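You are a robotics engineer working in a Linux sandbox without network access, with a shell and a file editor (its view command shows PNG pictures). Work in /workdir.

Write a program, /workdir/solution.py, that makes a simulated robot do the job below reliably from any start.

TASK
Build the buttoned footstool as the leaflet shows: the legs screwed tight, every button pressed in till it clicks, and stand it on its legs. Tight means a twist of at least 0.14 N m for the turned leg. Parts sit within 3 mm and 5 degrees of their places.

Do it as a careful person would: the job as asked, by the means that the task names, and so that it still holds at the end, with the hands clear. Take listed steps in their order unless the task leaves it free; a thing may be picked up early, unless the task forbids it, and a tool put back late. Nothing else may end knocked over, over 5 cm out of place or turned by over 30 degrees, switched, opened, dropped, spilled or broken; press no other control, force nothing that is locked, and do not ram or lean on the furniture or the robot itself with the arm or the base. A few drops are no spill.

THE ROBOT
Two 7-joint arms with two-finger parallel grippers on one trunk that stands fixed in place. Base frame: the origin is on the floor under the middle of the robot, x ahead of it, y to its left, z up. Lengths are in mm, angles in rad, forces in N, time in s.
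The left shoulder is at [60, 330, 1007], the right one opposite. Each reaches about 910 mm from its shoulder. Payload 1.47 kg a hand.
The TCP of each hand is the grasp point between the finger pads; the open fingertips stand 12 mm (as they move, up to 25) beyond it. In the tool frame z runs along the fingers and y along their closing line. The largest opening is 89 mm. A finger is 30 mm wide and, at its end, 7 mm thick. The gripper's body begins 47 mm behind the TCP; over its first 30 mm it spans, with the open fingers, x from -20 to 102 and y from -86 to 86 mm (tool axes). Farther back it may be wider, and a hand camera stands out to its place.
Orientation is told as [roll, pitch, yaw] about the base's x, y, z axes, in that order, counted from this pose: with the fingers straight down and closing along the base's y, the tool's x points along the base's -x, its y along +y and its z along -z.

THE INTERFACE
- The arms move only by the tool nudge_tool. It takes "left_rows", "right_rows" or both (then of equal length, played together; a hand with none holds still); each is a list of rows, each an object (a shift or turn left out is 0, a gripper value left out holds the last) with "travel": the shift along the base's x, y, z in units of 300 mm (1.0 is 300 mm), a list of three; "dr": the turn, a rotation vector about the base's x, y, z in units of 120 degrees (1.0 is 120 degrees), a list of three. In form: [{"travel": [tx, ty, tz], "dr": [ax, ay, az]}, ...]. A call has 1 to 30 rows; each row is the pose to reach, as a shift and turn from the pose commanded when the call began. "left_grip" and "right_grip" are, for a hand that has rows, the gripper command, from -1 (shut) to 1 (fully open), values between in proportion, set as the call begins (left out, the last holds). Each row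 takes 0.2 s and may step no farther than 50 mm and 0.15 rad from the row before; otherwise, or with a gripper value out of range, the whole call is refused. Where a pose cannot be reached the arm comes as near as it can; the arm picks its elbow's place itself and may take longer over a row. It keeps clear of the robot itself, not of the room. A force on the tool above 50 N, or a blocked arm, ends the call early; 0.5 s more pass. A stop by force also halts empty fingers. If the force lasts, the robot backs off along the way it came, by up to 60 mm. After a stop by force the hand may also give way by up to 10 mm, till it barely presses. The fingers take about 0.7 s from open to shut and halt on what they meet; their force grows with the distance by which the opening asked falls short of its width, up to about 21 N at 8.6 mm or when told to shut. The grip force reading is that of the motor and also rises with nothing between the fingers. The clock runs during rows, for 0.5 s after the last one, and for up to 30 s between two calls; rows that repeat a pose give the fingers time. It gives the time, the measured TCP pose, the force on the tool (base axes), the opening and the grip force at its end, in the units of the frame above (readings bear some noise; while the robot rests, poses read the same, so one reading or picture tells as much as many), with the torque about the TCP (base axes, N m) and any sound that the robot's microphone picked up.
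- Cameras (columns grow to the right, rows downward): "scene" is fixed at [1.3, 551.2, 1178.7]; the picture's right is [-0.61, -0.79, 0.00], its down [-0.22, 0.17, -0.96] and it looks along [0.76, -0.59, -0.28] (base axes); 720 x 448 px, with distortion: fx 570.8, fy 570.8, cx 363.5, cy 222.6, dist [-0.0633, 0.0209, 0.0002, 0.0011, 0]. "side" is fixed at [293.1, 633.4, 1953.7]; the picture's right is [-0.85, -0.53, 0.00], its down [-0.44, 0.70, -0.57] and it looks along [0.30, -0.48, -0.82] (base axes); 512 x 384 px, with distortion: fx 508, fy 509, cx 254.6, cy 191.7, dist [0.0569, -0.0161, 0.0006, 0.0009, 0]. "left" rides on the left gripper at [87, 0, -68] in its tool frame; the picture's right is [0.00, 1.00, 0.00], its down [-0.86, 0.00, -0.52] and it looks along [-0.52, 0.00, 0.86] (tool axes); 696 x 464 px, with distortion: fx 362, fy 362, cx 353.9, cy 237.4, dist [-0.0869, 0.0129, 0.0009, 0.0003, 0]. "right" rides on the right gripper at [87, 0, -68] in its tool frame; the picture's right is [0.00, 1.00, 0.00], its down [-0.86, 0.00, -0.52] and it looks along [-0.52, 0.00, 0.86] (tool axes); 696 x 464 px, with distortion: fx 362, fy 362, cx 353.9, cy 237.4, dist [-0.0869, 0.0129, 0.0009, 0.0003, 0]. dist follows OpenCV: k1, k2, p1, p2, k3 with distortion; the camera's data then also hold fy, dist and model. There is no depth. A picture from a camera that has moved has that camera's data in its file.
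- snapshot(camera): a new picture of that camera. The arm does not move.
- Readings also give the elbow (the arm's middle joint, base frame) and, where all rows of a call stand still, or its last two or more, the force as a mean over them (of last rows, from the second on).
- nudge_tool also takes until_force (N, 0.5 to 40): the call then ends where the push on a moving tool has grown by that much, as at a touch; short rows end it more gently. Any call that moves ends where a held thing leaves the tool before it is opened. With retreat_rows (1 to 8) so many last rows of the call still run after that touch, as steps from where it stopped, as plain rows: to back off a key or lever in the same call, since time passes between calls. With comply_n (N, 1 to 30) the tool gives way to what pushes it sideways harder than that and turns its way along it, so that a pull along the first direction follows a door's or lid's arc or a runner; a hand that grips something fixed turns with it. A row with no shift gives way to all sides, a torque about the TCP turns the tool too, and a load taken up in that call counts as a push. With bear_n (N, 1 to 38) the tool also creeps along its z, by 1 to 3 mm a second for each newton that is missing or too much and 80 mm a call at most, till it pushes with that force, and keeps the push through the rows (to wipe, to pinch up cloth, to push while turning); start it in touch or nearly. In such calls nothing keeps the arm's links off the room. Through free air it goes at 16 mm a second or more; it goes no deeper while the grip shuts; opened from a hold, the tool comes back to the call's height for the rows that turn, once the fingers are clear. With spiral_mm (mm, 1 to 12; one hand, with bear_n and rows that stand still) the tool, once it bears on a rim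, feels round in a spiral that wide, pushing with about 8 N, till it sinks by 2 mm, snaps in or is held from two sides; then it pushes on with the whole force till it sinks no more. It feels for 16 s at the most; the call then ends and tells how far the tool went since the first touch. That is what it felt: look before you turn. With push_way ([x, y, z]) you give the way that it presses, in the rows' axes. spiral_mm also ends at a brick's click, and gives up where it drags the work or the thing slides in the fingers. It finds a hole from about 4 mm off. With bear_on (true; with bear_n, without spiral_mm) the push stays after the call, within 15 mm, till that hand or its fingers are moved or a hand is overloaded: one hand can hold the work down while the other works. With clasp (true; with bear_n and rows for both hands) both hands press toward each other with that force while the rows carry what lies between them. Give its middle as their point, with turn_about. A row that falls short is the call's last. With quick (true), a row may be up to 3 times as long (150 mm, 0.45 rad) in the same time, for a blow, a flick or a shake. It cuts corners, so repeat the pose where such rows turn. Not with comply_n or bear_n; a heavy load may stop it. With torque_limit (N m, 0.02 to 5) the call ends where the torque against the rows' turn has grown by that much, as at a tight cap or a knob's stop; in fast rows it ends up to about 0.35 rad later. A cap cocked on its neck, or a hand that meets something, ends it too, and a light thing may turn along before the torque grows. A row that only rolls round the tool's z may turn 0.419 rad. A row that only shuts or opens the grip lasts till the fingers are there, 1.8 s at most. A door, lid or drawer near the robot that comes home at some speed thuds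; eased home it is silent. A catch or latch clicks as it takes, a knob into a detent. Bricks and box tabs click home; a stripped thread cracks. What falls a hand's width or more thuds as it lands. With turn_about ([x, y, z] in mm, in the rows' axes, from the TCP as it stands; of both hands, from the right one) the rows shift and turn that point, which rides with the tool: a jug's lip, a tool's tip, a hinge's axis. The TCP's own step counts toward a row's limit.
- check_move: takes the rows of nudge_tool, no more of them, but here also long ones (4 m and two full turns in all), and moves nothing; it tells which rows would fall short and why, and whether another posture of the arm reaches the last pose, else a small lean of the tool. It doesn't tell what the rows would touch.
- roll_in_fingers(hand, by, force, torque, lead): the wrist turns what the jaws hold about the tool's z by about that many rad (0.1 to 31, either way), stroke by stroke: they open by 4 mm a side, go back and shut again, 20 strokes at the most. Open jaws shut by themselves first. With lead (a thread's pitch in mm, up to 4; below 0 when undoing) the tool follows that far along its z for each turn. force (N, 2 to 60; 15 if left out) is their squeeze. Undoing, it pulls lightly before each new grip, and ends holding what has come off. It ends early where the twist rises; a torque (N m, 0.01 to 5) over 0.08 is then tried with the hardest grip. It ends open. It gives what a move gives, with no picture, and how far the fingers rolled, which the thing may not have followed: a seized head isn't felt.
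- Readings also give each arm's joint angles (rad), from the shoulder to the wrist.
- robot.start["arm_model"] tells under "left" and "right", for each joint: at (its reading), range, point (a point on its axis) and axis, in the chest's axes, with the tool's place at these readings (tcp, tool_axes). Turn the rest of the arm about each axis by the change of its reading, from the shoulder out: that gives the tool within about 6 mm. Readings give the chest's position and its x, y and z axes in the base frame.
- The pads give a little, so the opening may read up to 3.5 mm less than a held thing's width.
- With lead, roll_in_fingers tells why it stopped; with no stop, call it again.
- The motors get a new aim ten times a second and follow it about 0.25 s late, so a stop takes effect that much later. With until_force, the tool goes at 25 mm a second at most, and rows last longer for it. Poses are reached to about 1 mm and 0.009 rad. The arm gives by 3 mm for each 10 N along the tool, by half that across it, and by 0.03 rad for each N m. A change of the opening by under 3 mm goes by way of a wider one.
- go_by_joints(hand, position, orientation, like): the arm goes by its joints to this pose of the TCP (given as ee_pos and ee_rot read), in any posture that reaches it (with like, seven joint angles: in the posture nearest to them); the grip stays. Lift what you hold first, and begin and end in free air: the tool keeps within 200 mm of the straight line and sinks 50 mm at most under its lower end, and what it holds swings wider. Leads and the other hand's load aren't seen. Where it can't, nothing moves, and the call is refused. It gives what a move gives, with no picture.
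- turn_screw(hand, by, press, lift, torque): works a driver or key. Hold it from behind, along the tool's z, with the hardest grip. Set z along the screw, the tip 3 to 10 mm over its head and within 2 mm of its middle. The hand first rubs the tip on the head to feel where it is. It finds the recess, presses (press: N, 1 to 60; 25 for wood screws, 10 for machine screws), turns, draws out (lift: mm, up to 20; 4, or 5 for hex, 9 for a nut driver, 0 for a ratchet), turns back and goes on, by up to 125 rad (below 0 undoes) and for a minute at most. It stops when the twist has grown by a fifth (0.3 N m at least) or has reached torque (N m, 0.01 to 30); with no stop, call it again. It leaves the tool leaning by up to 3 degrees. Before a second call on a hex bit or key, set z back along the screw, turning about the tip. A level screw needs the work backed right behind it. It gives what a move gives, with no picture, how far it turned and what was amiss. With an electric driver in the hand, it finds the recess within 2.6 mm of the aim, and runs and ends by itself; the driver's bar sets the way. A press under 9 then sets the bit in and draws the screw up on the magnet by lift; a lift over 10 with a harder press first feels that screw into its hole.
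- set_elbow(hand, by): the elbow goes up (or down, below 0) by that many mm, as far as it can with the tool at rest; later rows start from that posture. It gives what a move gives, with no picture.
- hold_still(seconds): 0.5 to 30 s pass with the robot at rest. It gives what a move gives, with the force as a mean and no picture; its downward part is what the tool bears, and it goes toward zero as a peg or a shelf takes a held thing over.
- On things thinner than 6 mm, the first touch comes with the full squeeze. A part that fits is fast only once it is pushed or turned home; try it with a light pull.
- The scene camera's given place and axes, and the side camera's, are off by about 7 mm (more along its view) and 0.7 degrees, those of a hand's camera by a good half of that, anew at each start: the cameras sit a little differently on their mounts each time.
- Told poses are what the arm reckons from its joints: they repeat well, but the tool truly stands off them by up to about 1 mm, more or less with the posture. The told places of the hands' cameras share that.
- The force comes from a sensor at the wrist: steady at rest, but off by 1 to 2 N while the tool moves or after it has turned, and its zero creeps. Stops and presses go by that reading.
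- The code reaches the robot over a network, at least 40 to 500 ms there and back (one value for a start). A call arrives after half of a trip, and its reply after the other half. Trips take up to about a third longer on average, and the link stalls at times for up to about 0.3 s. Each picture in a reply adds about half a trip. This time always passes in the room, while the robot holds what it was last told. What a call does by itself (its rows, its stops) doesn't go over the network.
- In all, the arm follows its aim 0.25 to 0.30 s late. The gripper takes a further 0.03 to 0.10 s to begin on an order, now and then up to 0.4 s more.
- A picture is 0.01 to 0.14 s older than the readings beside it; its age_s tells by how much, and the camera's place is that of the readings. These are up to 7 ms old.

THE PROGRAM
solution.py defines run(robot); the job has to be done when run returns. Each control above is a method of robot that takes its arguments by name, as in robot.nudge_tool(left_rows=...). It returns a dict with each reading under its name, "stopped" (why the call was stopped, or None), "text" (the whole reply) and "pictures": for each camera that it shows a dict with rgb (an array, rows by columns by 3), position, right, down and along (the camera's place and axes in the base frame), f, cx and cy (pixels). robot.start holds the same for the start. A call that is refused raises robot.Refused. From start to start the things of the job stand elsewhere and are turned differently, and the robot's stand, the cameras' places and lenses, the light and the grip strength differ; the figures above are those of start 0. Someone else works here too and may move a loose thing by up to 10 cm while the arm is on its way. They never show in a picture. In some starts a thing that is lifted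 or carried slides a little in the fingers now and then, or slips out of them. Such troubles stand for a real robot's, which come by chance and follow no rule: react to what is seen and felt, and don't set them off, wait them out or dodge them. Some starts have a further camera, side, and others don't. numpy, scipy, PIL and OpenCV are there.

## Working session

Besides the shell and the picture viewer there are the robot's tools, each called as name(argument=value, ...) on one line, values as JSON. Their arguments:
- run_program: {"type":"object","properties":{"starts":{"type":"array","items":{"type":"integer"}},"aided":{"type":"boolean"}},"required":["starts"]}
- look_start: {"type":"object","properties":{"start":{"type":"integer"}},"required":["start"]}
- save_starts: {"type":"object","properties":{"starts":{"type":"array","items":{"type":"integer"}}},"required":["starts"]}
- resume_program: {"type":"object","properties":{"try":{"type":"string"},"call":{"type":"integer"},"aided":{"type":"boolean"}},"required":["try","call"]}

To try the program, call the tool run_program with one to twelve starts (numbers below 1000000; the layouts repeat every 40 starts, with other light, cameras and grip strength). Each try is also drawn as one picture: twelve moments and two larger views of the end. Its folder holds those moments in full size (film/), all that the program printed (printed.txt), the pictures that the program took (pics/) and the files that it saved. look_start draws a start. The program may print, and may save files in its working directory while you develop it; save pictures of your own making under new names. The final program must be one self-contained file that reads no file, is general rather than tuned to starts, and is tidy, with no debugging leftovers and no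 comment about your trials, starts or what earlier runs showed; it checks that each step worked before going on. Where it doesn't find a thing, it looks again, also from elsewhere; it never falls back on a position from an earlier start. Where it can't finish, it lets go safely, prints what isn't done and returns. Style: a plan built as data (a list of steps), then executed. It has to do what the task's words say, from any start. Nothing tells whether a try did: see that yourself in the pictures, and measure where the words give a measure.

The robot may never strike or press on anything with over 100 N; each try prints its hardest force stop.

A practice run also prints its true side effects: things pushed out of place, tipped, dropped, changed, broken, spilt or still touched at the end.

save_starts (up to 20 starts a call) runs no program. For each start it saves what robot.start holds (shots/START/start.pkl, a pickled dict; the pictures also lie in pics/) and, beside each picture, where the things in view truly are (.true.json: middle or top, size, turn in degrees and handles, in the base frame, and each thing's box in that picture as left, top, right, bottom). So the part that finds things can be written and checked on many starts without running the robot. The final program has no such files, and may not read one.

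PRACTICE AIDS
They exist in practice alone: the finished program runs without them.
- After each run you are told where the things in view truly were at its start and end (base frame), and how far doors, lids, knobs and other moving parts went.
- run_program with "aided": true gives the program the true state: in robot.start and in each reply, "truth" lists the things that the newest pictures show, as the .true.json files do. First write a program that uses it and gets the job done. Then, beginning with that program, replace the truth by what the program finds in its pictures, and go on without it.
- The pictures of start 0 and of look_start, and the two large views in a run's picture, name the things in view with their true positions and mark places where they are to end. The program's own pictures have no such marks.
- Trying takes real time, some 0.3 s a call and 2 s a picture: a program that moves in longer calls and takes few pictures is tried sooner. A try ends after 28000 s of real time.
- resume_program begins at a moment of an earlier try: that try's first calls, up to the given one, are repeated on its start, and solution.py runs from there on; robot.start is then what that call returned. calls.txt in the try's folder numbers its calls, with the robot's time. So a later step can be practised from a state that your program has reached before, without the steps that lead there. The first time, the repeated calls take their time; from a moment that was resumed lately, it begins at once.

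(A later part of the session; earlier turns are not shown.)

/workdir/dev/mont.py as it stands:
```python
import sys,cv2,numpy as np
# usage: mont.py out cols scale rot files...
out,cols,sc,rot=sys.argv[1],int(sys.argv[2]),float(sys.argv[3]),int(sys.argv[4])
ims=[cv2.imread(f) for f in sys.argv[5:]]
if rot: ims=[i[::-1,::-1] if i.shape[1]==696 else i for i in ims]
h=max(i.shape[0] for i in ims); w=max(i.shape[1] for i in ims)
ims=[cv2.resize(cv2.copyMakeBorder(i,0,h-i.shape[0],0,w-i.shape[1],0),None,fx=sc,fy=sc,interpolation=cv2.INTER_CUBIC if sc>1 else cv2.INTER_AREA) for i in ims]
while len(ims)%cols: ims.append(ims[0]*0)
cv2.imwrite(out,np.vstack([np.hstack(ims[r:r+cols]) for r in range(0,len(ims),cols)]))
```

run_program(starts=[1000,1001,1002,1003,1004,1005,1006,1007,1008,1009,1010,1011])

```text
start 1000: the program ran to its end; ended at 890 s after 442 calls; force stops 0; side effects: none; picture: runs/048_start1000/film.png
truly, at the start (base frame, mm): footstool frame middle [742.0, 25.0, 789.0], turned -91.0 degrees; stool pad middle [755.0, 285.0, 799.0], turned -1.0 degrees; turned leg middle [658.0, -259.0, 824.0], turned -91.0 degrees; turned leg middle [659.0, -184.0, 824.0], turned -91.0 degrees; turned leg middle [743.0, -260.0, 824.0], turned -91.0 degrees; turned leg middle [744.0, -185.0, 824.0], turned -91.0 degrees; covered button middle [582.0, 194.0, 794.0], turned -91.0 degrees; covered button middle [581.0, 138.0, 794.0], turned -91.0 degrees; covered button middle [581.0, 82.0, 794.0], turned -91.0 degrees; covered button middle [580.0, 26.0, 794.0], turned -91.0 degrees; covered button middle [579.0, -30.0, 794.0], turned -91.0 degrees; covered button middle [578.0, -86.0, 794.0], turned -91.0 degrees; covered button middle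 [578.0, -142.0, 794.0], turned -91.0 degrees; grey job board middle [722.0, 25.0, 779.0], turned -91.0 degrees
truly, at the end (base frame, mm): footstool frame middle [712.0, -13.0, 879.0], turned 88.0 degrees; stool pad middle [712.0, -12.0, 903.0], turned -92.0 degrees; turned leg middle [771.0, -116.0, 821.0], turned -108.0 degrees; turned leg middle [647.0, -113.0, 821.0], turned 164.0 degrees; turned leg middle [777.0, 88.0, 821.0], turned -122.0 degrees; turned leg middle [653.0, 91.0, 821.0], turned 77.0 degrees; covered button middle [714.0, 63.0, 906.0], turned -79.0 degrees; covered button middle [712.0, -13.0, 906.0], turned -81.0 degrees; covered button middle [710.0, -89.0, 906.0], turned -87.0 degrees; covered button middle [756.0, 24.0, 906.0], turned -84.0 degrees; covered button middle [754.0, -52.0, 906.0], turned -84.0 degrees; covered button middle [670.0, 27.0, 906.0], turned -77.0 degrees; covered button middle [668.0, -49.0, 906.0], turned -77.0 degrees
The footstool is built and stands on its legs.

start 1001: the program ran to its end; ended at 818 s after 447 calls; force stops 0; side effects: none; picture: runs/048_start1001/film.png
truly, at the start (base frame, mm): footstool frame middle [742.0, 9.0, 789.0], turned -90.0 degrees; stool pad middle [751.0, 269.0, 799.0], turned 0.0 degrees; turned leg middle [663.0, -277.0, 824.0], turned -90.0 degrees; turned leg middle [663.0, -202.0, 824.0], turned -90.0 degrees; turned leg middle [748.0, -276.0, 824.0], turned -90.0 degrees; turned leg middle [748.0, -201.0, 824.0], turned -90.0 degrees; covered button middle [580.0, 175.0, 794.0], turned -90.0 degrees; covered button middle [580.0, 119.0, 794.0], turned -90.0 degrees; covered button middle [580.0, 63.0, 794.0], turned -90.0 degrees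; covered button middle [580.0, 7.0, 794.0], turned -90.0 degrees; covered button middle [580.0, -49.0, 794.0], turned -90.0 degrees; covered button middle [581.0, -105.0, 794.0], turned -90.0 degrees; covered button middle [581.0, -161.0, 794.0], turned -90.0 degrees
truly, at the end (base frame, mm): footstool frame middle [713.0, -27.0, 879.0], turned 89.0 degrees; stool pad middle [713.0, -26.0, 903.0], turned -91.0 degrees; turned leg middle [773.0, -130.0, 821.0], turned -108.0 degrees; turned leg middle [649.0, -128.0, 821.0], turned 160.0 degrees; turned leg middle [777.0, 74.0, 821.0], turned -123.0 degrees; turned leg middle [653.0, 76.0, 821.0], turned 77.0 degrees; covered button middle [714.0, 49.0, 906.0], turned -77.0 degrees; covered button middle [713.0, -27.0, 906.0], turned -83.0 degrees; covered button middle [711.0, -103.0, 906.0], turned -87.0 degrees; covered button middle [757.0, 10.0, 906.0], turned -75.0 degrees; covered button middle [755.0, -66.0, 906.0], turned -88.0 degrees; covered button middle [671.0, 12.0, 906.0], turned -79.0 degrees; covered button middle [669.0, -64.0, 906.0], turned -83.0 degrees
The footstool is built and stands on its legs.

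start 1002: the program ran to its end; ended at 880 s after 437 calls; force stops 0; side effects: none; picture: runs/048_start1002/film.png
truly, at the start (base frame, mm): footstool frame middle [723.0, -15.0, 789.0], turned -89.0 degrees; stool pad middle [729.0, 245.0, 799.0], turned 1.0 degrees; turned leg middle [648.0, -302.0, 824.0], turned -89.0 degrees; turned leg middle [647.0, -227.0, 824.0], turned -89.0 degrees; turned leg middle [733.0, -300.0, 824.0], turned -89.0 degrees; turned leg middle [732.0, -225.0, 824.0], turned -89.0 degrees; covered button middle [559.0, 149.0, 794.0], turned -89.0 degrees; covered button middle [560.0, 93.0, 794.0], turned -89.0 degrees; covered button middle [561.0, 37.0, 794.0], turned -89.0 degrees; covered button middle [561.0, -19.0, 794.0], turned -89.0 degrees; covered button middle [562.0, -75.0, 794.0], turned -89.0 degrees; covered button middle [563.0, -131.0, 794.0], turned -89.0 degrees; covered button middle [564.0, -187.0, 794.0], turned -89.0 degrees; grey job board middle [703.0, -16.0, 779.0], turned -89.0 degrees
truly, at the end (base frame, mm): footstool frame middle [695.0, -51.0, 879.0], turned 90.0 degrees; stool pad middle [696.0, -50.0, 903.0], turned -90.0 degrees; turned leg middle [758.0, -152.0, 821.0], turned -110.0 degrees; turned leg middle [634.0, -153.0, 821.0], turned 161.0 degrees; turned leg middle [756.0, 52.0, 821.0], turned -126.0 degrees; turned leg middle [632.0, 51.0, 821.0], turned 76.0 degrees; covered button middle [695.0, 25.0, 906.0], turned -77.0 degrees; covered button middle [695.0, -51.0, 906.0], turned -85.0 degrees; covered button middle [696.0, -127.0, 906.0], turned -91.0 degrees; covered button middle [738.0, -12.0, 906.0], turned -83.0 degrees; covered button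 middle [739.0, -88.0, 906.0], turned -89.0 degrees; covered button middle [652.0, -13.0, 906.0], turned -80.0 degrees; covered button middle [653.0, -89.0, 906.0], turned -86.0 degrees; grey job board middle [703.0, -16.0, 779.0], turned -89.0 degrees
The footstool is built and stands on its legs.

start 1003: the program ran to its end; ended at 902 s after 436 calls; force stops 0; side effects: none; picture: runs/048_start1003/film.png
truly, at the start (base frame, mm): footstool frame middle [737.0, -19.0, 789.0], turned -90.0 degrees; stool pad middle [746.0, 242.0, 799.0], turned 0.0 degrees; turned leg middle [659.0, -304.0, 824.0], turned -90.0 degrees; turned leg middle [659.0, -229.0, 824.0], turned -90.0 degrees; turned leg middle [744.0, -303.0, 824.0], turned -90.0 degrees; turned leg middle [744.0, -228.0, 824.0], turned -90.0 degrees; covered button middle [575.0, 148.0, 794.0], turned -90.0 degrees; covered button middle [575.0, 92.0, 794.0], turned -90.0 degrees; covered button middle [575.0, 36.0, 794.0], turned -90.0 degrees; covered button middle [576.0, -20.0, 794.0], turned -90.0 degrees; covered button middle [576.0, -76.0, 794.0], turned -90.0 degrees; covered button middle [576.0, -132.0, 794.0], turned -90.0 degrees; covered button middle [577.0, -188.0, 794.0], turned -90.0 degrees
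truly, at the end (base frame, mm): footstool frame middle [708.0, -53.0, 879.0], turned 90.0 degrees; stool pad middle [708.0, -53.0, 903.0], turned -90.0 degrees; turned leg middle [769.0, -156.0, 821.0], turned -110.0 degrees; turned leg middle [645.0, -155.0, 821.0], turned 159.0 degrees; turned leg middle [771.0, 48.0, 821.0], turned -123.0 degrees; turned leg middle [647.0, 49.0, 821.0], turned 79.0 degrees; covered button middle [708.0, 23.0, 906.0], turned -78.0 degrees; covered button middle [708.0, -53.0, 906.0], turned -85.0 degrees; covered button middle [707.0, -129.0, 906.0], turned -89.0 degrees; covered button middle [751.0, -16.0, 906.0], turned -81.0 degrees; covered button middle [751.0, -92.0, 906.0], turned -89.0 degrees; covered button middle [665.0, -15.0, 906.0], turned -78.0 degrees; covered button middle [665.0, -91.0, 906.0], turned -86.0 degrees; grey job board middle [717.0, -19.0, 779.0], turned -90.0 degrees
The footstool is built and stands on its legs.

start 1004: the program ran to its end; ended at 842 s after 446 calls; force stops 0; side effects: none; picture: runs/048_start1004/film.png
truly, at the start (base frame, mm): footstool frame middle [735.0, 29.0, 789.0], turned -90.0 degrees; stool pad middle [746.0, 289.0, 799.0], turned 0.0 degrees; turned leg middle [654.0, -256.0, 824.0], turned -90.0 degrees; turned leg middle [654.0, -181.0, 824.0], turned -90.0 degrees; turned leg middle [739.0, -256.0, 824.0], turned -90.0 degrees; turned leg middle [739.0, -181.0, 824.0], turned -90.0 degrees; covered button middle [574.0, 197.0, 794.0], turned -90.0 degrees; covered button middle [574.0, 141.0, 794.0], turned -90.0 degrees; covered button middle [574.0, 85.0, 794.0], turned -90.0 degrees; covered button middle [573.0, 29.0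, 794.0], turned -90.0 degrees; covered button middle [573.0, -27.0, 794.0], turned -90.0 degrees; covered button middle [573.0, -83.0, 794.0], turned -90.0 degrees; covered button middle [573.0, -139.0, 794.0], turned -90.0 degrees; grey job board middle [715.0, 29.0, 779.0], turned -90.0 degrees
truly, at the end (base frame, mm): footstool frame middle [706.0, -5.0, 879.0], turned 89.0 degrees; stool pad middle [706.0, -5.0, 903.0], turned -91.0 degrees; turned leg middle [765.0, -109.0, 821.0], turned -107.0 degrees; turned leg middle [641.0, -106.0, 821.0], turned 167.0 degrees; turned leg middle [770.0, 95.0, 821.0], turned -124.0 degrees; turned leg middle [646.0, 98.0, 821.0], turned 76.0 degrees; covered button middle [707.0, 71.0, 906.0], turned -76.0 degrees; covered button middle [706.0, -5.0, 906.0], turned -80.0 degrees; covered button middle [704.0, -81.0, 906.0], turned -89.0 degrees; covered button middle [749.0, 32.0, 906.0], turned -79.0 degrees; covered button middle [748.0, -44.0, 906.0], turned -85.0 degrees; covered button middle [663.0, 33.0, 906.0], turned -76.0 degrees; covered button middle [662.0, -43.0, 906.0], turned -83.0 degrees
The footstool is built and stands on its legs.

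start 1005: the program ran to its end; ended at 934 s after 435 calls; force stops 0; side effects: none; picture: runs/048_start1005/film.png
truly, at the start (base frame, mm): footstool frame middle [738.0, -13.0, 789.0], turned -87.0 degrees; stool pad middle [736.0, 247.0, 799.0], turned 3.0 degrees; turned leg middle [670.0, -301.0, 824.0], turned -87.0 degrees; turned leg middle [667.0, -226.0, 824.0], turned -87.0 degrees; turned leg middle [755.0, -297.0, 824.0], turned -87.0 degrees; turned leg middle [752.0, -222.0, 824.0], turned -87.0 degrees; covered button middle [569.0, 147.0, 794.0], turned -87.0 degrees; covered button middle [571.0, 91.0, 794.0], turned -87.0 degrees; covered button middle [574.0, 35.0, 794.0], turned -87.0 degrees; covered button middle [576.0, -21.0, 794.0], turned -87.0 degrees; covered button middle [579.0, -77.0, 794.0], turned -87.0 degrees; covered button middle [581.0, -133.0, 794.0], turned -87.0 degrees; covered button middle [584.0, -189.0, 794.0], turned -87.0 degrees
truly, at the end (base frame, mm): footstool frame middle [711.0, -48.0, 879.0], turned 92.0 degrees; stool pad middle [710.0, -47.0, 903.0], turned -88.0 degrees; turned leg middle [775.0, -148.0, 821.0], turned -108.0 degrees; turned leg middle [651.0, -152.0, 821.0], turned 162.0 degrees; turned leg middle [770.0, 56.0, 821.0], turned -122.0 degrees; turned leg middle [646.0, 52.0, 821.0], turned 81.0 degrees; covered button middle [708.0, 28.0, 906.0], turned -78.0 degrees; covered button middle [711.0, -48.0, 906.0], turned -85.0 degrees; covered button middle [713.0, -124.0, 906.0], turned -91.0 degrees; covered button middle [752.0, -9.0, 906.0], turned -81.0 degrees; covered button middle [755.0, -85.0, 906.0], turned -88.0 degrees; covered button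 middle [666.0, -11.0, 906.0], turned -76.0 degrees; covered button middle [669.0, -87.0, 906.0], turned -85.0 degrees; grey job board middle [718.0, -14.0, 779.0], turned -87.0 degrees
The footstool is built and stands on its legs.

start 1006: the program ran to its end; ended at 851 s after 446 calls; force stops 0; side effects: none; picture: runs/048_start1006/film.png
truly, at the start (base frame, mm): footstool frame middle [726.0, -16.0, 789.0], turned -92.0 degrees; stool pad middle [743.0, 243.0, 799.0], turned -2.0 degrees; turned leg middle [638.0, -299.0, 824.0], turned -92.0 degrees; turned leg middle [640.0, -224.0, 824.0], turned -92.0 degrees; turned leg middle [723.0, -301.0, 824.0], turned -92.0 degrees; turned leg middle [725.0, -227.0, 824.0], turned -92.0 degrees; covered button middle [569.0, 155.0, 794.0], turned -92.0 degrees; covered button middle [567.0, 99.0, 794.0], turned -92.0 degrees; covered button middle [566.0, 43.0, 794.0], turned -92.0 degrees; covered button middle [564.0, -13.0, 794.0], turned -92.0 degrees; covered button middle [563.0, -69.0, 794.0], turned -92.0 degrees; covered button middle [561.0, -125.0, 794.0], turned -92.0 degrees; covered button middle [560.0, -181.0, 794.0], turned -92.0 degrees
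truly, at the end (base frame, mm): footstool frame middle [697.0, -50.0, 879.0], turned 88.0 degrees; stool pad middle [697.0, -49.0, 903.0], turned -92.0 degrees; turned leg middle [754.0, -155.0, 821.0], turned -112.0 degrees; turned leg middle [630.0, -150.0, 821.0], turned -144.0 degrees; turned leg middle [763.0, 49.0, 821.0], turned -125.0 degrees; turned leg middle [639.0, 54.0, 821.0], turned 77.0 degrees; covered button middle [700.0, 26.0, 906.0], turned -77.0 degrees; covered button middle [697.0, -50.0, 906.0], turned -83.0 degrees; covered button middle [693.0, -126.0, 906.0], turned -90.0 degrees; covered button middle [741.0, -14.0, 906.0], turned -82.0 degrees; covered button middle [738.0, -90.0, 906.0], turned -87.0 degrees; covered button middle [655.0, -10.0, 906.0], turned -78.0 degrees; covered button middle [652.0, -86.0, 906.0], turned -86.0 degrees; grey job board middle [706.0, -16.0, 779.0], turned -92.0 degrees
The footstool is built and stands on its legs.

start 1007: the program ran to its end; ended at 876 s after 436 calls; force stops 0; side effects: none; picture: runs/048_start1007/film.png
truly, at the start (base frame, mm): footstool frame middle [736.0, 17.0, 789.0], turned -91.0 degrees; stool pad middle [753.0, 276.0, 799.0], turned -1.0 degrees; turned leg middle [649.0, -266.0, 824.0], turned -91.0 degrees; turned leg middle [651.0, -191.0, 824.0], turned -91.0 degrees; turned leg middle [734.0, -268.0, 824.0], turned -91.0 degrees; turned leg middle [736.0, -193.0, 824.0], turned -91.0 degrees; covered button middle [579.0, 188.0, 794.0], turned -91.0 degrees; covered button middle [577.0, 132.0, 794.0], turned -91.0 degrees; covered button middle [576.0, 76.0, 794.0], turned -91.0 degrees; covered button middle [574.0, 20.0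, 794.0], turned -91.0 degrees; covered button middle [573.0, -36.0, 794.0], turned -91.0 degrees; covered button middle [572.0, -92.0, 794.0], turned -91.0 degrees; covered button middle [570.0, -148.0, 794.0], turned -91.0 degrees
truly, at the end (base frame, mm): footstool frame middle [707.0, -18.0, 879.0], turned 88.0 degrees; stool pad middle [708.0, -17.0, 903.0], turned -92.0 degrees; turned leg middle [765.0, -122.0, 821.0], turned -108.0 degrees; turned leg middle [642.0, -117.0, 821.0], turned 163.0 degrees; turned leg middle [773.0, 82.0, 821.0], turned -124.0 degrees; turned leg middle [649.0, 86.0, 821.0], turned 75.0 degrees; covered button middle [710.0, 58.0, 906.0], turned -76.0 degrees; covered button middle [707.0, -18.0, 906.0], turned -79.0 degrees; covered button middle [704.0, -94.0, 906.0], turned -88.0 degrees; covered button middle [752.0, 19.0, 906.0], turned -78.0 degrees; covered button middle [749.0, -57.0, 906.0], turned -87.0 degrees; covered button middle [666.0, 22.0, 906.0], turned -77.0 degrees; covered button middle [663.0, -54.0, 906.0], turned -83.0 degrees
The footstool is built and stands on its legs.

start 1008: the program ran to its end; ended at 861 s after 461 calls; force stops 0; side effects: none; picture: runs/048_start1008/film.png
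truly, at the start (base frame, mm): footstool frame middle [728.0, 22.0, 789.0], turned -90.0 degrees; stool pad middle [739.0, 282.0, 799.0], turned 0.0 degrees; turned leg middle [647.0, -262.0, 824.0], turned -90.0 degrees; turned leg middle [647.0, -187.0, 824.0], turned -90.0 degrees; turned leg middle [732.0, -263.0, 824.0], turned -90.0 degrees; turned leg middle [732.0, -188.0, 824.0], turned -90.0 degrees; covered button middle [567.0, 190.0, 794.0], turned -90.0 degrees; covered button middle [567.0, 134.0, 794.0], turned -90.0 degrees; covered button middle [567.0, 78.0, 794.0], turned -90.0 degrees; covered button middle [567.0, 22.0, 794.0], turned -90.0 degrees; covered button middle [566.0, -34.0, 794.0], turned -90.0 degrees; covered button middle [566.0, -90.0, 794.0], turned -90.0 degrees; covered button middle [566.0, -146.0, 794.0], turned -90.0 degrees
truly, at the end (base frame, mm): footstool frame middle [699.0, -15.0, 879.0], turned 87.0 degrees; stool pad middle [699.0, -15.0, 903.0], turned -93.0 degrees; turned leg middle [756.0, -120.0, 821.0], turned -110.0 degrees; turned leg middle [632.0, -113.0, 821.0], turned 165.0 degrees; turned leg middle [766.0, 84.0, 821.0], turned -125.0 degrees; turned leg middle [642.0, 90.0, 821.0], turned 76.0 degrees; covered button middle [703.0, 61.0, 906.0], turned -77.0 degrees; covered button middle [699.0, -15.0, 906.0], turned -79.0 degrees; covered button middle [695.0, -91.0, 906.0], turned -87.0 degrees; covered button middle [744.0, 21.0, 906.0], turned -68.0 degrees; covered button middle [740.0, -55.0, 906.0], turned -82.0 degrees; covered button middle [658.0, 25.0, 906.0], turned -73.0 degrees; covered button middle [654.0, -50.0, 906.0], turned -74.0 degrees
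The footstool is built and stands on its legs.

start 1009: the program ran to its end; ended at 850 s after 447 calls; force stops 0; side effects: none; picture: runs/048_start1009/film.png
truly, at the start (base frame, mm): footstool frame middle [730.0, 24.0, 789.0], turned -88.0 degrees; stool pad middle [731.0, 284.0, 799.0], turned 2.0 degrees; turned leg middle [660.0, -264.0, 824.0], turned -88.0 degrees; turned leg middle [658.0, -189.0, 824.0], turned -88.0 degrees; turned leg middle [745.0, -261.0, 824.0], turned -88.0 degrees; turned leg middle [743.0, -186.0, 824.0], turned -88.0 degrees; covered button middle [563.0, 185.0, 794.0], turned -88.0 degrees; covered button middle [565.0, 129.0, 794.0], turned -88.0 degrees; covered button middle [567.0, 73.0, 794.0], turned -88.0 degrees; covered button middle [569.0, 17.0, 794.0], turned -88.0 degrees; covered button middle [571.0, -39.0, 794.0], turned -88.0 degrees; covered button middle [573.0, -95.0, 794.0], turned -88.0 degrees; covered button middle [575.0, -151.0, 794.0], turned -88.0 degrees; grey job board middle [710.0, 23.0, 779.0], turned -88.0 degrees
truly, at the end (base frame, mm): footstool frame middle [703.0, -12.0, 879.0], turned 91.0 degrees; stool pad middle [703.0, -11.0, 903.0], turned -89.0 degrees; turned leg middle [766.0, -114.0, 821.0], turned -105.0 degrees; turned leg middle [642.0, -115.0, 821.0], turned 165.0 degrees; turned leg middle [764.0, 90.0, 821.0], turned -120.0 degrees; turned leg middle [640.0, 89.0, 821.0], turned 78.0 degrees; covered button middle [702.0, 64.0, 906.0], turned -77.0 degrees; covered button middle [703.0, -12.0, 906.0], turned -80.0 degrees; covered button middle [704.0, -88.0, 906.0], turned -89.0 degrees; covered button middle [745.0, 26.0, 906.0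], turned -82.0 degrees; covered button middle [746.0, -50.0, 906.0], turned -85.0 degrees; covered button middle [659.0, 25.0, 906.0], turned -76.0 degrees; covered button middle [660.0, -51.0, 906.0], turned -83.0 degrees
The footstool is built and stands on its legs.

start 1010: the program ran to its end; ended at 1297 s after 595 calls; force stops 0; side effects: none; picture: runs/048_start1010/film.png
truly, at the start (base frame, mm): footstool frame middle [743.0, -7.0, 789.0], turned -93.0 degrees; stool pad middle [767.0, 252.0, 799.0], turned -3.0 degrees; turned leg middle [648.0, -288.0, 824.0], turned -93.0 degrees; turned leg middle [652.0, -213.0, 824.0], turned -93.0 degrees; turned leg middle [732.0, -292.0, 824.0], turned -93.0 degrees; turned leg middle [737.0, -217.0, 824.0], turned -93.0 degrees; covered button middle [591.0, 168.0, 794.0], turned -93.0 degrees; covered button middle [588.0, 112.0, 794.0], turned -93.0 degrees; covered button middle [585.0, 57.0, 794.0], turned -93.0 degrees; covered button middle [582.0, 1.0, 794.0], turned -93.0 degrees; covered button middle [579.0, -55.0, 794.0], turned -93.0 degrees; covered button middle [575.0, -111.0, 794.0], turned -93.0 degrees; covered button middle [572.0, -167.0, 794.0], turned -93.0 degrees; grey job board middle [723.0, -6.0, 779.0], turned -93.0 degrees
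truly, at the end (base frame, mm): footstool frame middle [712.0, -42.0, 879.0], turned 87.0 degrees; stool pad middle [713.0, -42.0, 903.0], turned -93.0 degrees; turned leg middle [769.0, -147.0, 821.0], turned -110.0 degrees; turned leg middle [645.0, -141.0, 821.0], turned 164.0 degrees; turned leg middle [780.0, 56.0, 821.0], turned -125.0 degrees; turned leg middle [656.0, 63.0, 821.0], turned 76.0 degrees; covered button middle [716.0, 34.0, 906.0], turned -24.0 degrees; covered button middle [712.0, -42.0, 906.0], turned -83.0 degrees; covered button middle [708.0, -118.0, 906.0], turned -88.0 degrees; covered button middle [757.0, -7.0, 906.0], turned -83.0 degrees; covered button middle [753.0, -82.0, 906.0], turned -88.0 degrees; covered button middle [672.0, -2.0, 906.0], turned -77.0 degrees; covered button middle [667.0, -78.0, 906.0], turned -85.0 degrees; grey job board middle [723.0, -6.0, 779.0], turned -93.0 degrees
Trouble with 'set the middle left button in': stopped in row 8 (right hand): the held thing left the tool; the commanded pose is now the measured one
Trouble with 'set the middle left button in': a pose was out of reach
The footstool is built and stands on its legs.

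start 1011: the program ran to its end; ended at 918 s after 436 calls; force stops 0; side effects: none; picture: runs/048_start1011/film.png
truly, at the start (base frame, mm): footstool frame middle [731.0, 10.0, 789.0], turned -92.0 degrees; stool pad middle [751.0, 270.0, 799.0], turned -2.0 degrees; turned leg middle [640.0, -272.0, 824.0], turned -92.0 degrees; turned leg middle [643.0, -197.0, 824.0], turned -92.0 degrees; turned leg middle [725.0, -275.0, 824.0], turned -92.0 degrees; turned leg middle [728.0, -200.0, 824.0], turned -92.0 degrees; covered button middle [576.0, 183.0, 794.0], turned -92.0 degrees; covered button middle [574.0, 127.0, 794.0], turned -92.0 degrees; covered button middle [572.0, 72.0, 794.0], turned -92.0 degrees; covered button middle [570.0, 16.0, 794.0], turned -92.0 degrees; covered button middle [568.0, -40.0, 794.0], turned -92.0 degrees; covered button middle [565.0, -96.0, 794.0], turned -92.0 degrees; covered button middle [563.0, -152.0, 794.0], turned -92.0 degrees
truly, at the end (base frame, mm): footstool frame middle [704.0, -24.0, 879.0], turned 85.0 degrees; stool pad middle [705.0, -23.0, 903.0], turned -95.0 degrees; turned leg middle [758.0, -130.0, 821.0], turned -115.0 degrees; turned leg middle [634.0, -120.0, 821.0], turned 156.0 degrees; turned leg middle [774.0, 73.0, 821.0], turned -128.0 degrees; turned leg middle [650.0, 83.0, 821.0], turned 69.0 degrees; covered button middle [710.0, 52.0, 906.0], turned -73.0 degrees; covered button middle [704.0, -24.0, 906.0], turned -77.0 degrees; covered button middle [698.0, -100.0, 906.0], turned -85.0 degrees; covered button middle [750.0, 11.0, 906.0], turned -73.0 degrees; covered button middle [744.0, -65.0, 906.0], turned -75.0 degrees; covered button middle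 [664.0, 18.0, 906.0], turned -75.0 degrees; covered button middle [658.0, -58.0, 906.0], turned -84.0 degrees; grey job board middle [711.0, 11.0, 779.0], turned -92.0 degrees
The footstool is built and stands on its legs.
```

```bash
cd /workdir; F=""; for s in $(seq 1000 1011); do F="$F $(ls runs/048_start$s/pics/*_right.png | sort | tail -1)"; done; python3 dev/mont.py /tmp/m.png 4 0.48 0 $F; cat dev/x9.py; grep -n roll_in -A4 runs/048_start1006/calls.txt | tr '\n' ';'; echo; grep -n roll_in -A4 runs/044_start26/calls.txt | tr '\n' ';'
```

```text
def _twist(job):
    rig = job.rig; rig.aim = {h: rig.pose(h) for h in SIDE}; hand = RIGHT
    socket = at_height(job.see_leg(hand, job.filled[-1]).at, job.frame.at[2])
    middle = Pose(socket + 84 * Z, tool_axes(0, rig.bearing(hand, socket)))
    rig.move(hand, middle + 30 * Z, 42); rig.move(hand, middle, step=15)
    t0 = rig.call('hold_still', seconds=1)['right_wrist_torque'][2]
    rig.grip(hand, SHUT)
    out = []
    for angle in [0, 1, 2, 3, 5, 8, 12, 16, 22, 12, 8, 5, 2, 0, -3, -6, -9, -12, -15, -18, -21, -24, -28, -26, -25, -24]:
        rig.move(hand, middle.swung(middle.at, Z, angle))
        T = rig.reply['right_wrist_torque'][2] - t0
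        tr = rig.call('snapshot', camera='scene')['truth']
        f = [t for t in tr if 'frame' in t['name']][0]; l = min([t for t in tr if 'leg' in t['name']], key=lambda t: flat_distance(t['centre'], socket))
        out.append('%d: T %.2f rel %d fr %d' % (angle, T, wrap(l['yaw'] - f['yaw']), f['yaw']))
    print(' | '.join(out))
PLAN = PLAN[:3] + [('twist', _twist, ())]
69:69 139.4 s roll_in_fingers;70-70 140.4 s nudge_tool;71-71 141.6 s nudge_tool;72-72 144.0 s go_by_joints;73-73 144.1 s snapshot;--;128:128 268.7 s roll_in_fingers;129-129 269.7 s nudge_tool;130-130 271.0 s nudge_tool;131-131 272.2 s go_by_joints;132-132 272.3 s snapshot;--;187:187 394.8 s roll_in_fingers;188-188 395.8 s nudge_tool;189-189 397.2 s nudge_tool;190-190 399.4 s go_by_joints;191-191 399.5 s snapshot;--;232:232 501.4 s roll_in_fingers;233-233 502.4 s nudge_tool;234-234 503.7 s nudge_tool;235-235 505.2 s go_by_joints;236-236 505.3 s snapshot;
69:69 132.6 s roll_in_fingers;70-70 133.6 s nudge_tool;71-71 135.0 s nudge_tool;72-72 137.3 s go_by_joints;73-73 137.4 s snapshot;--;128:128 260.6 s roll_in_fingers;129-129 261.6 s nudge_tool;130-130 263.2 s nudge_tool;131-131 264.3 s go_by_joints;132-132 264.4 s snapshot;--;187:187 376.5 s roll_in_fingers;188-188 377.5 s nudge_tool;189-189 378.7 s nudge_tool;190-190 380.9 s go_by_joints;191-191 381.0 s snapshot;--;232:232 493.0 s roll_in_fingers;233-233 494.0 s nudge_tool;234-234 495.3 s nudge_tool;235-235 496.6 s go_by_joints;236-236 496.6 s snapshot;
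```

View /tmp/m.png

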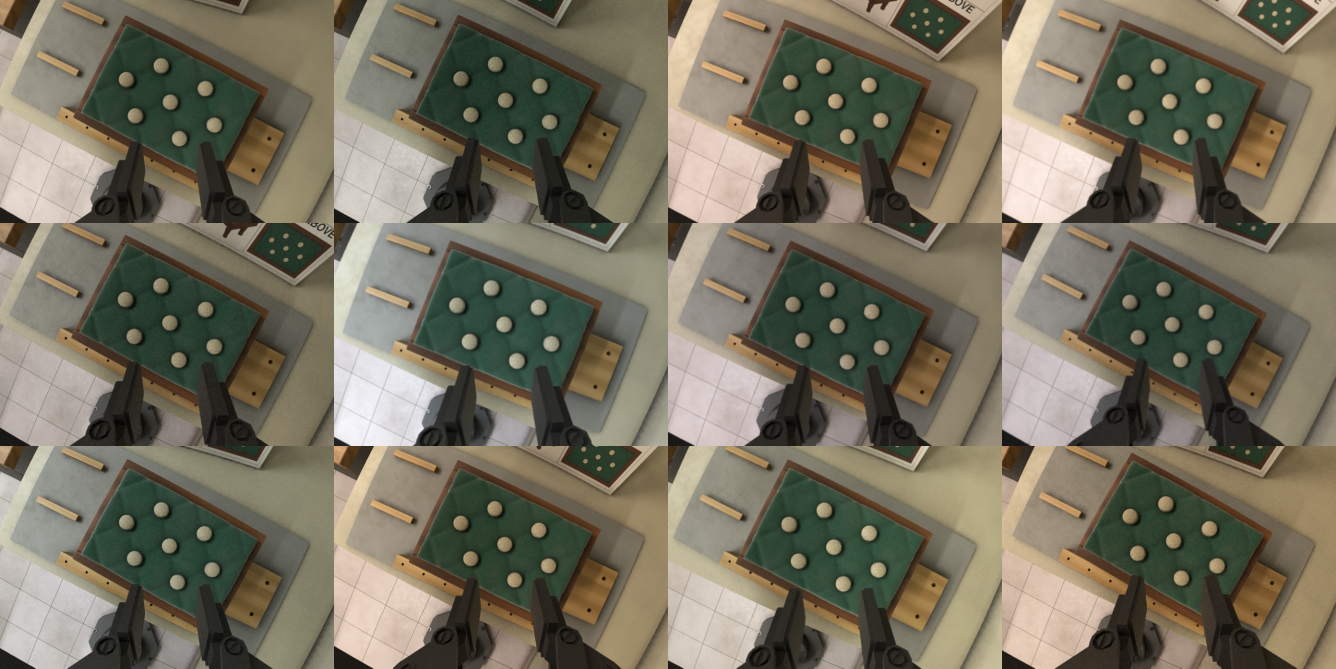

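View /workdir/runs/048_start1010/film.png

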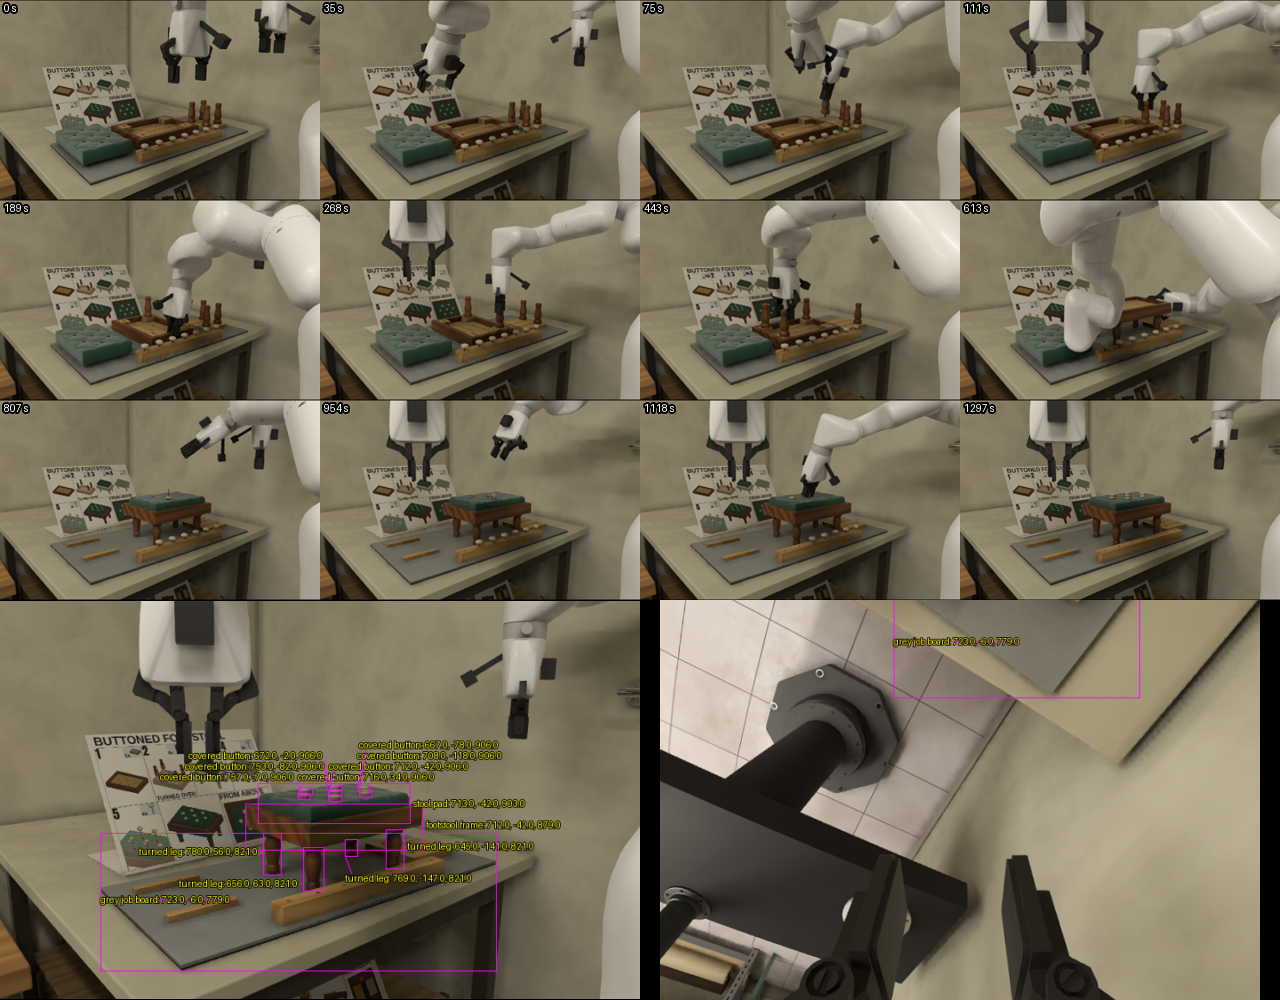

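```bash
cd /workdir && cmp solution.py dev/sol_048.py && cat > solution.py <<'E'
import numpy as np
def run(robot):
    at = np.array(robot.start['right_ee_pos'])
    t0 = robot.hold_still(seconds=1)['right_wrist_torque'][2]
    robot.nudge_tool(right_rows=[{}] * 4, right_grip=-1)
    out, last = [], 0
    for angle in [0, 1, 2, 3, 4, 6, 9, 13, 18, 25, 32]:
        r = robot.nudge_tool(right_rows=[{'dr': [0, 0, (angle - last) / 120]}]); last = angle
        tr = robot.snapshot(camera='scene')['truth']
        f = [t for t in tr if 'frame' in t['name']][0]
        l = min([t for t in tr if 'leg' in t['name']], key=lambda t: np.linalg.norm((np.array(t['centre']) - at)[:2]))
        out.append('%d: T %.2f rel %d (d %d)' % (angle, r['right_wrist_torque'][2] - t0, (l['yaw'] - f['yaw'] + 180) % 360 - 180, np.linalg.norm((np.array(l['centre']) - at)[:2])))
    print(' | '.join(out))
E
```

```text
(no output)
```

resume_program(try="runs/048_start1006", call=128, aided=true)

```text
start 1006: the program ran to its end; ended at 283 s after 24 calls; force stops 0; side effects: fs leg1 is still touched; picture: runs/049_start1006/film.png
truly, at the start (base frame, mm): footstool frame middle [726.0, -16.0, 789.0], turned -92.0 degrees; stool pad middle [743.0, 243.0, 799.0], turned -2.0 degrees; turned leg middle [638.0, -299.0, 824.0], turned -92.0 degrees; turned leg middle [640.0, -224.0, 824.0], turned -92.0 degrees; turned leg middle [723.0, -301.0, 824.0], turned -92.0 degrees; turned leg middle [725.0, -227.0, 824.0], turned -92.0 degrees; covered button middle [569.0, 155.0, 794.0], turned -92.0 degrees; covered button middle [567.0, 99.0, 794.0], turned -92.0 degrees; covered button middle [566.0, 43.0, 794.0], turned -92.0 degrees; covered button middle [564.0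, -13.0, 794.0], turned -92.0 degrees; covered button middle [563.0, -69.0, 794.0], turned -92.0 degrees; covered button middle [561.0, -125.0, 794.0], turned -92.0 degrees; covered button middle [560.0, -181.0, 794.0], turned -92.0 degrees
truly, at the end (base frame, mm): footstool frame middle [754.0, -3.0, 789.0], turned -2.0 degrees; stool pad middle [743.0, 243.0, 799.0], turned -2.0 degrees; turned leg middle [638.0, -299.0, 824.0], turned -92.0 degrees; turned leg middle [649.0, -61.0, 847.0], turned -99.0 degrees; turned leg middle [723.0, -301.0, 824.0], turned -92.0 degrees; turned leg middle [853.0, -69.0, 847.0], turned 9.0 degrees; covered button middle [569.0, 155.0, 794.0], turned -92.0 degrees; covered button middle [568.0, 99.0, 794.0], turned -92.0 degrees; covered button middle [566.0, 43.0, 794.0], turned -92.0 degrees; covered button middle [565.0, -13.0, 794.0], turned -92.0 degrees; covered button middle [563.0, -69.0, 794.0], turned -92.0 degrees; covered button middle [561.0, -125.0, 794.0], turned -92.0 degrees; covered button middle [560.0, -181.0, 794.0], turned -92.0 degrees; grey job board middle [706.0, -16.0, 779.0], turned -92.0 degrees; leaflet middle [1067.0, 31.0, 893.0], turned -90.0 degrees
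0: T -0.02 rel -129 (d 0) | 1: T -0.27 rel -128 (d 0) | 2: T -0.26 rel -127 (d 0) | 3: T -0.25 rel -126 (d 0) | 4: T -0.23 rel -125 (d 0) | 6: T -0.22 rel -123 (d 0) | 9: T -0.19 rel -120 (d 0) | 13: T -0.14 rel -116 (d 0) | 18: T -0.10 rel -111 (d 0) | 25: T -0.05 rel -104 (d 0) | 32: T -0.02 rel -97 (d 0)
```

```bash
cd /workdir && cp solution.py dev/x13.py && cp dev/sol_048.py solution.py && cmp solution.py runs/048_start1011/solution.py && echo "restored, identical to the tested file" && python3 dev/lint.py; grep -n "open(\|pickle\|truth\|log(" solution.py
```

```text
restored, identical to the tested file
unused def run
1907 lines; >120: 0 max 120
326:        self.log = np.log(self.rgb + 8)
```

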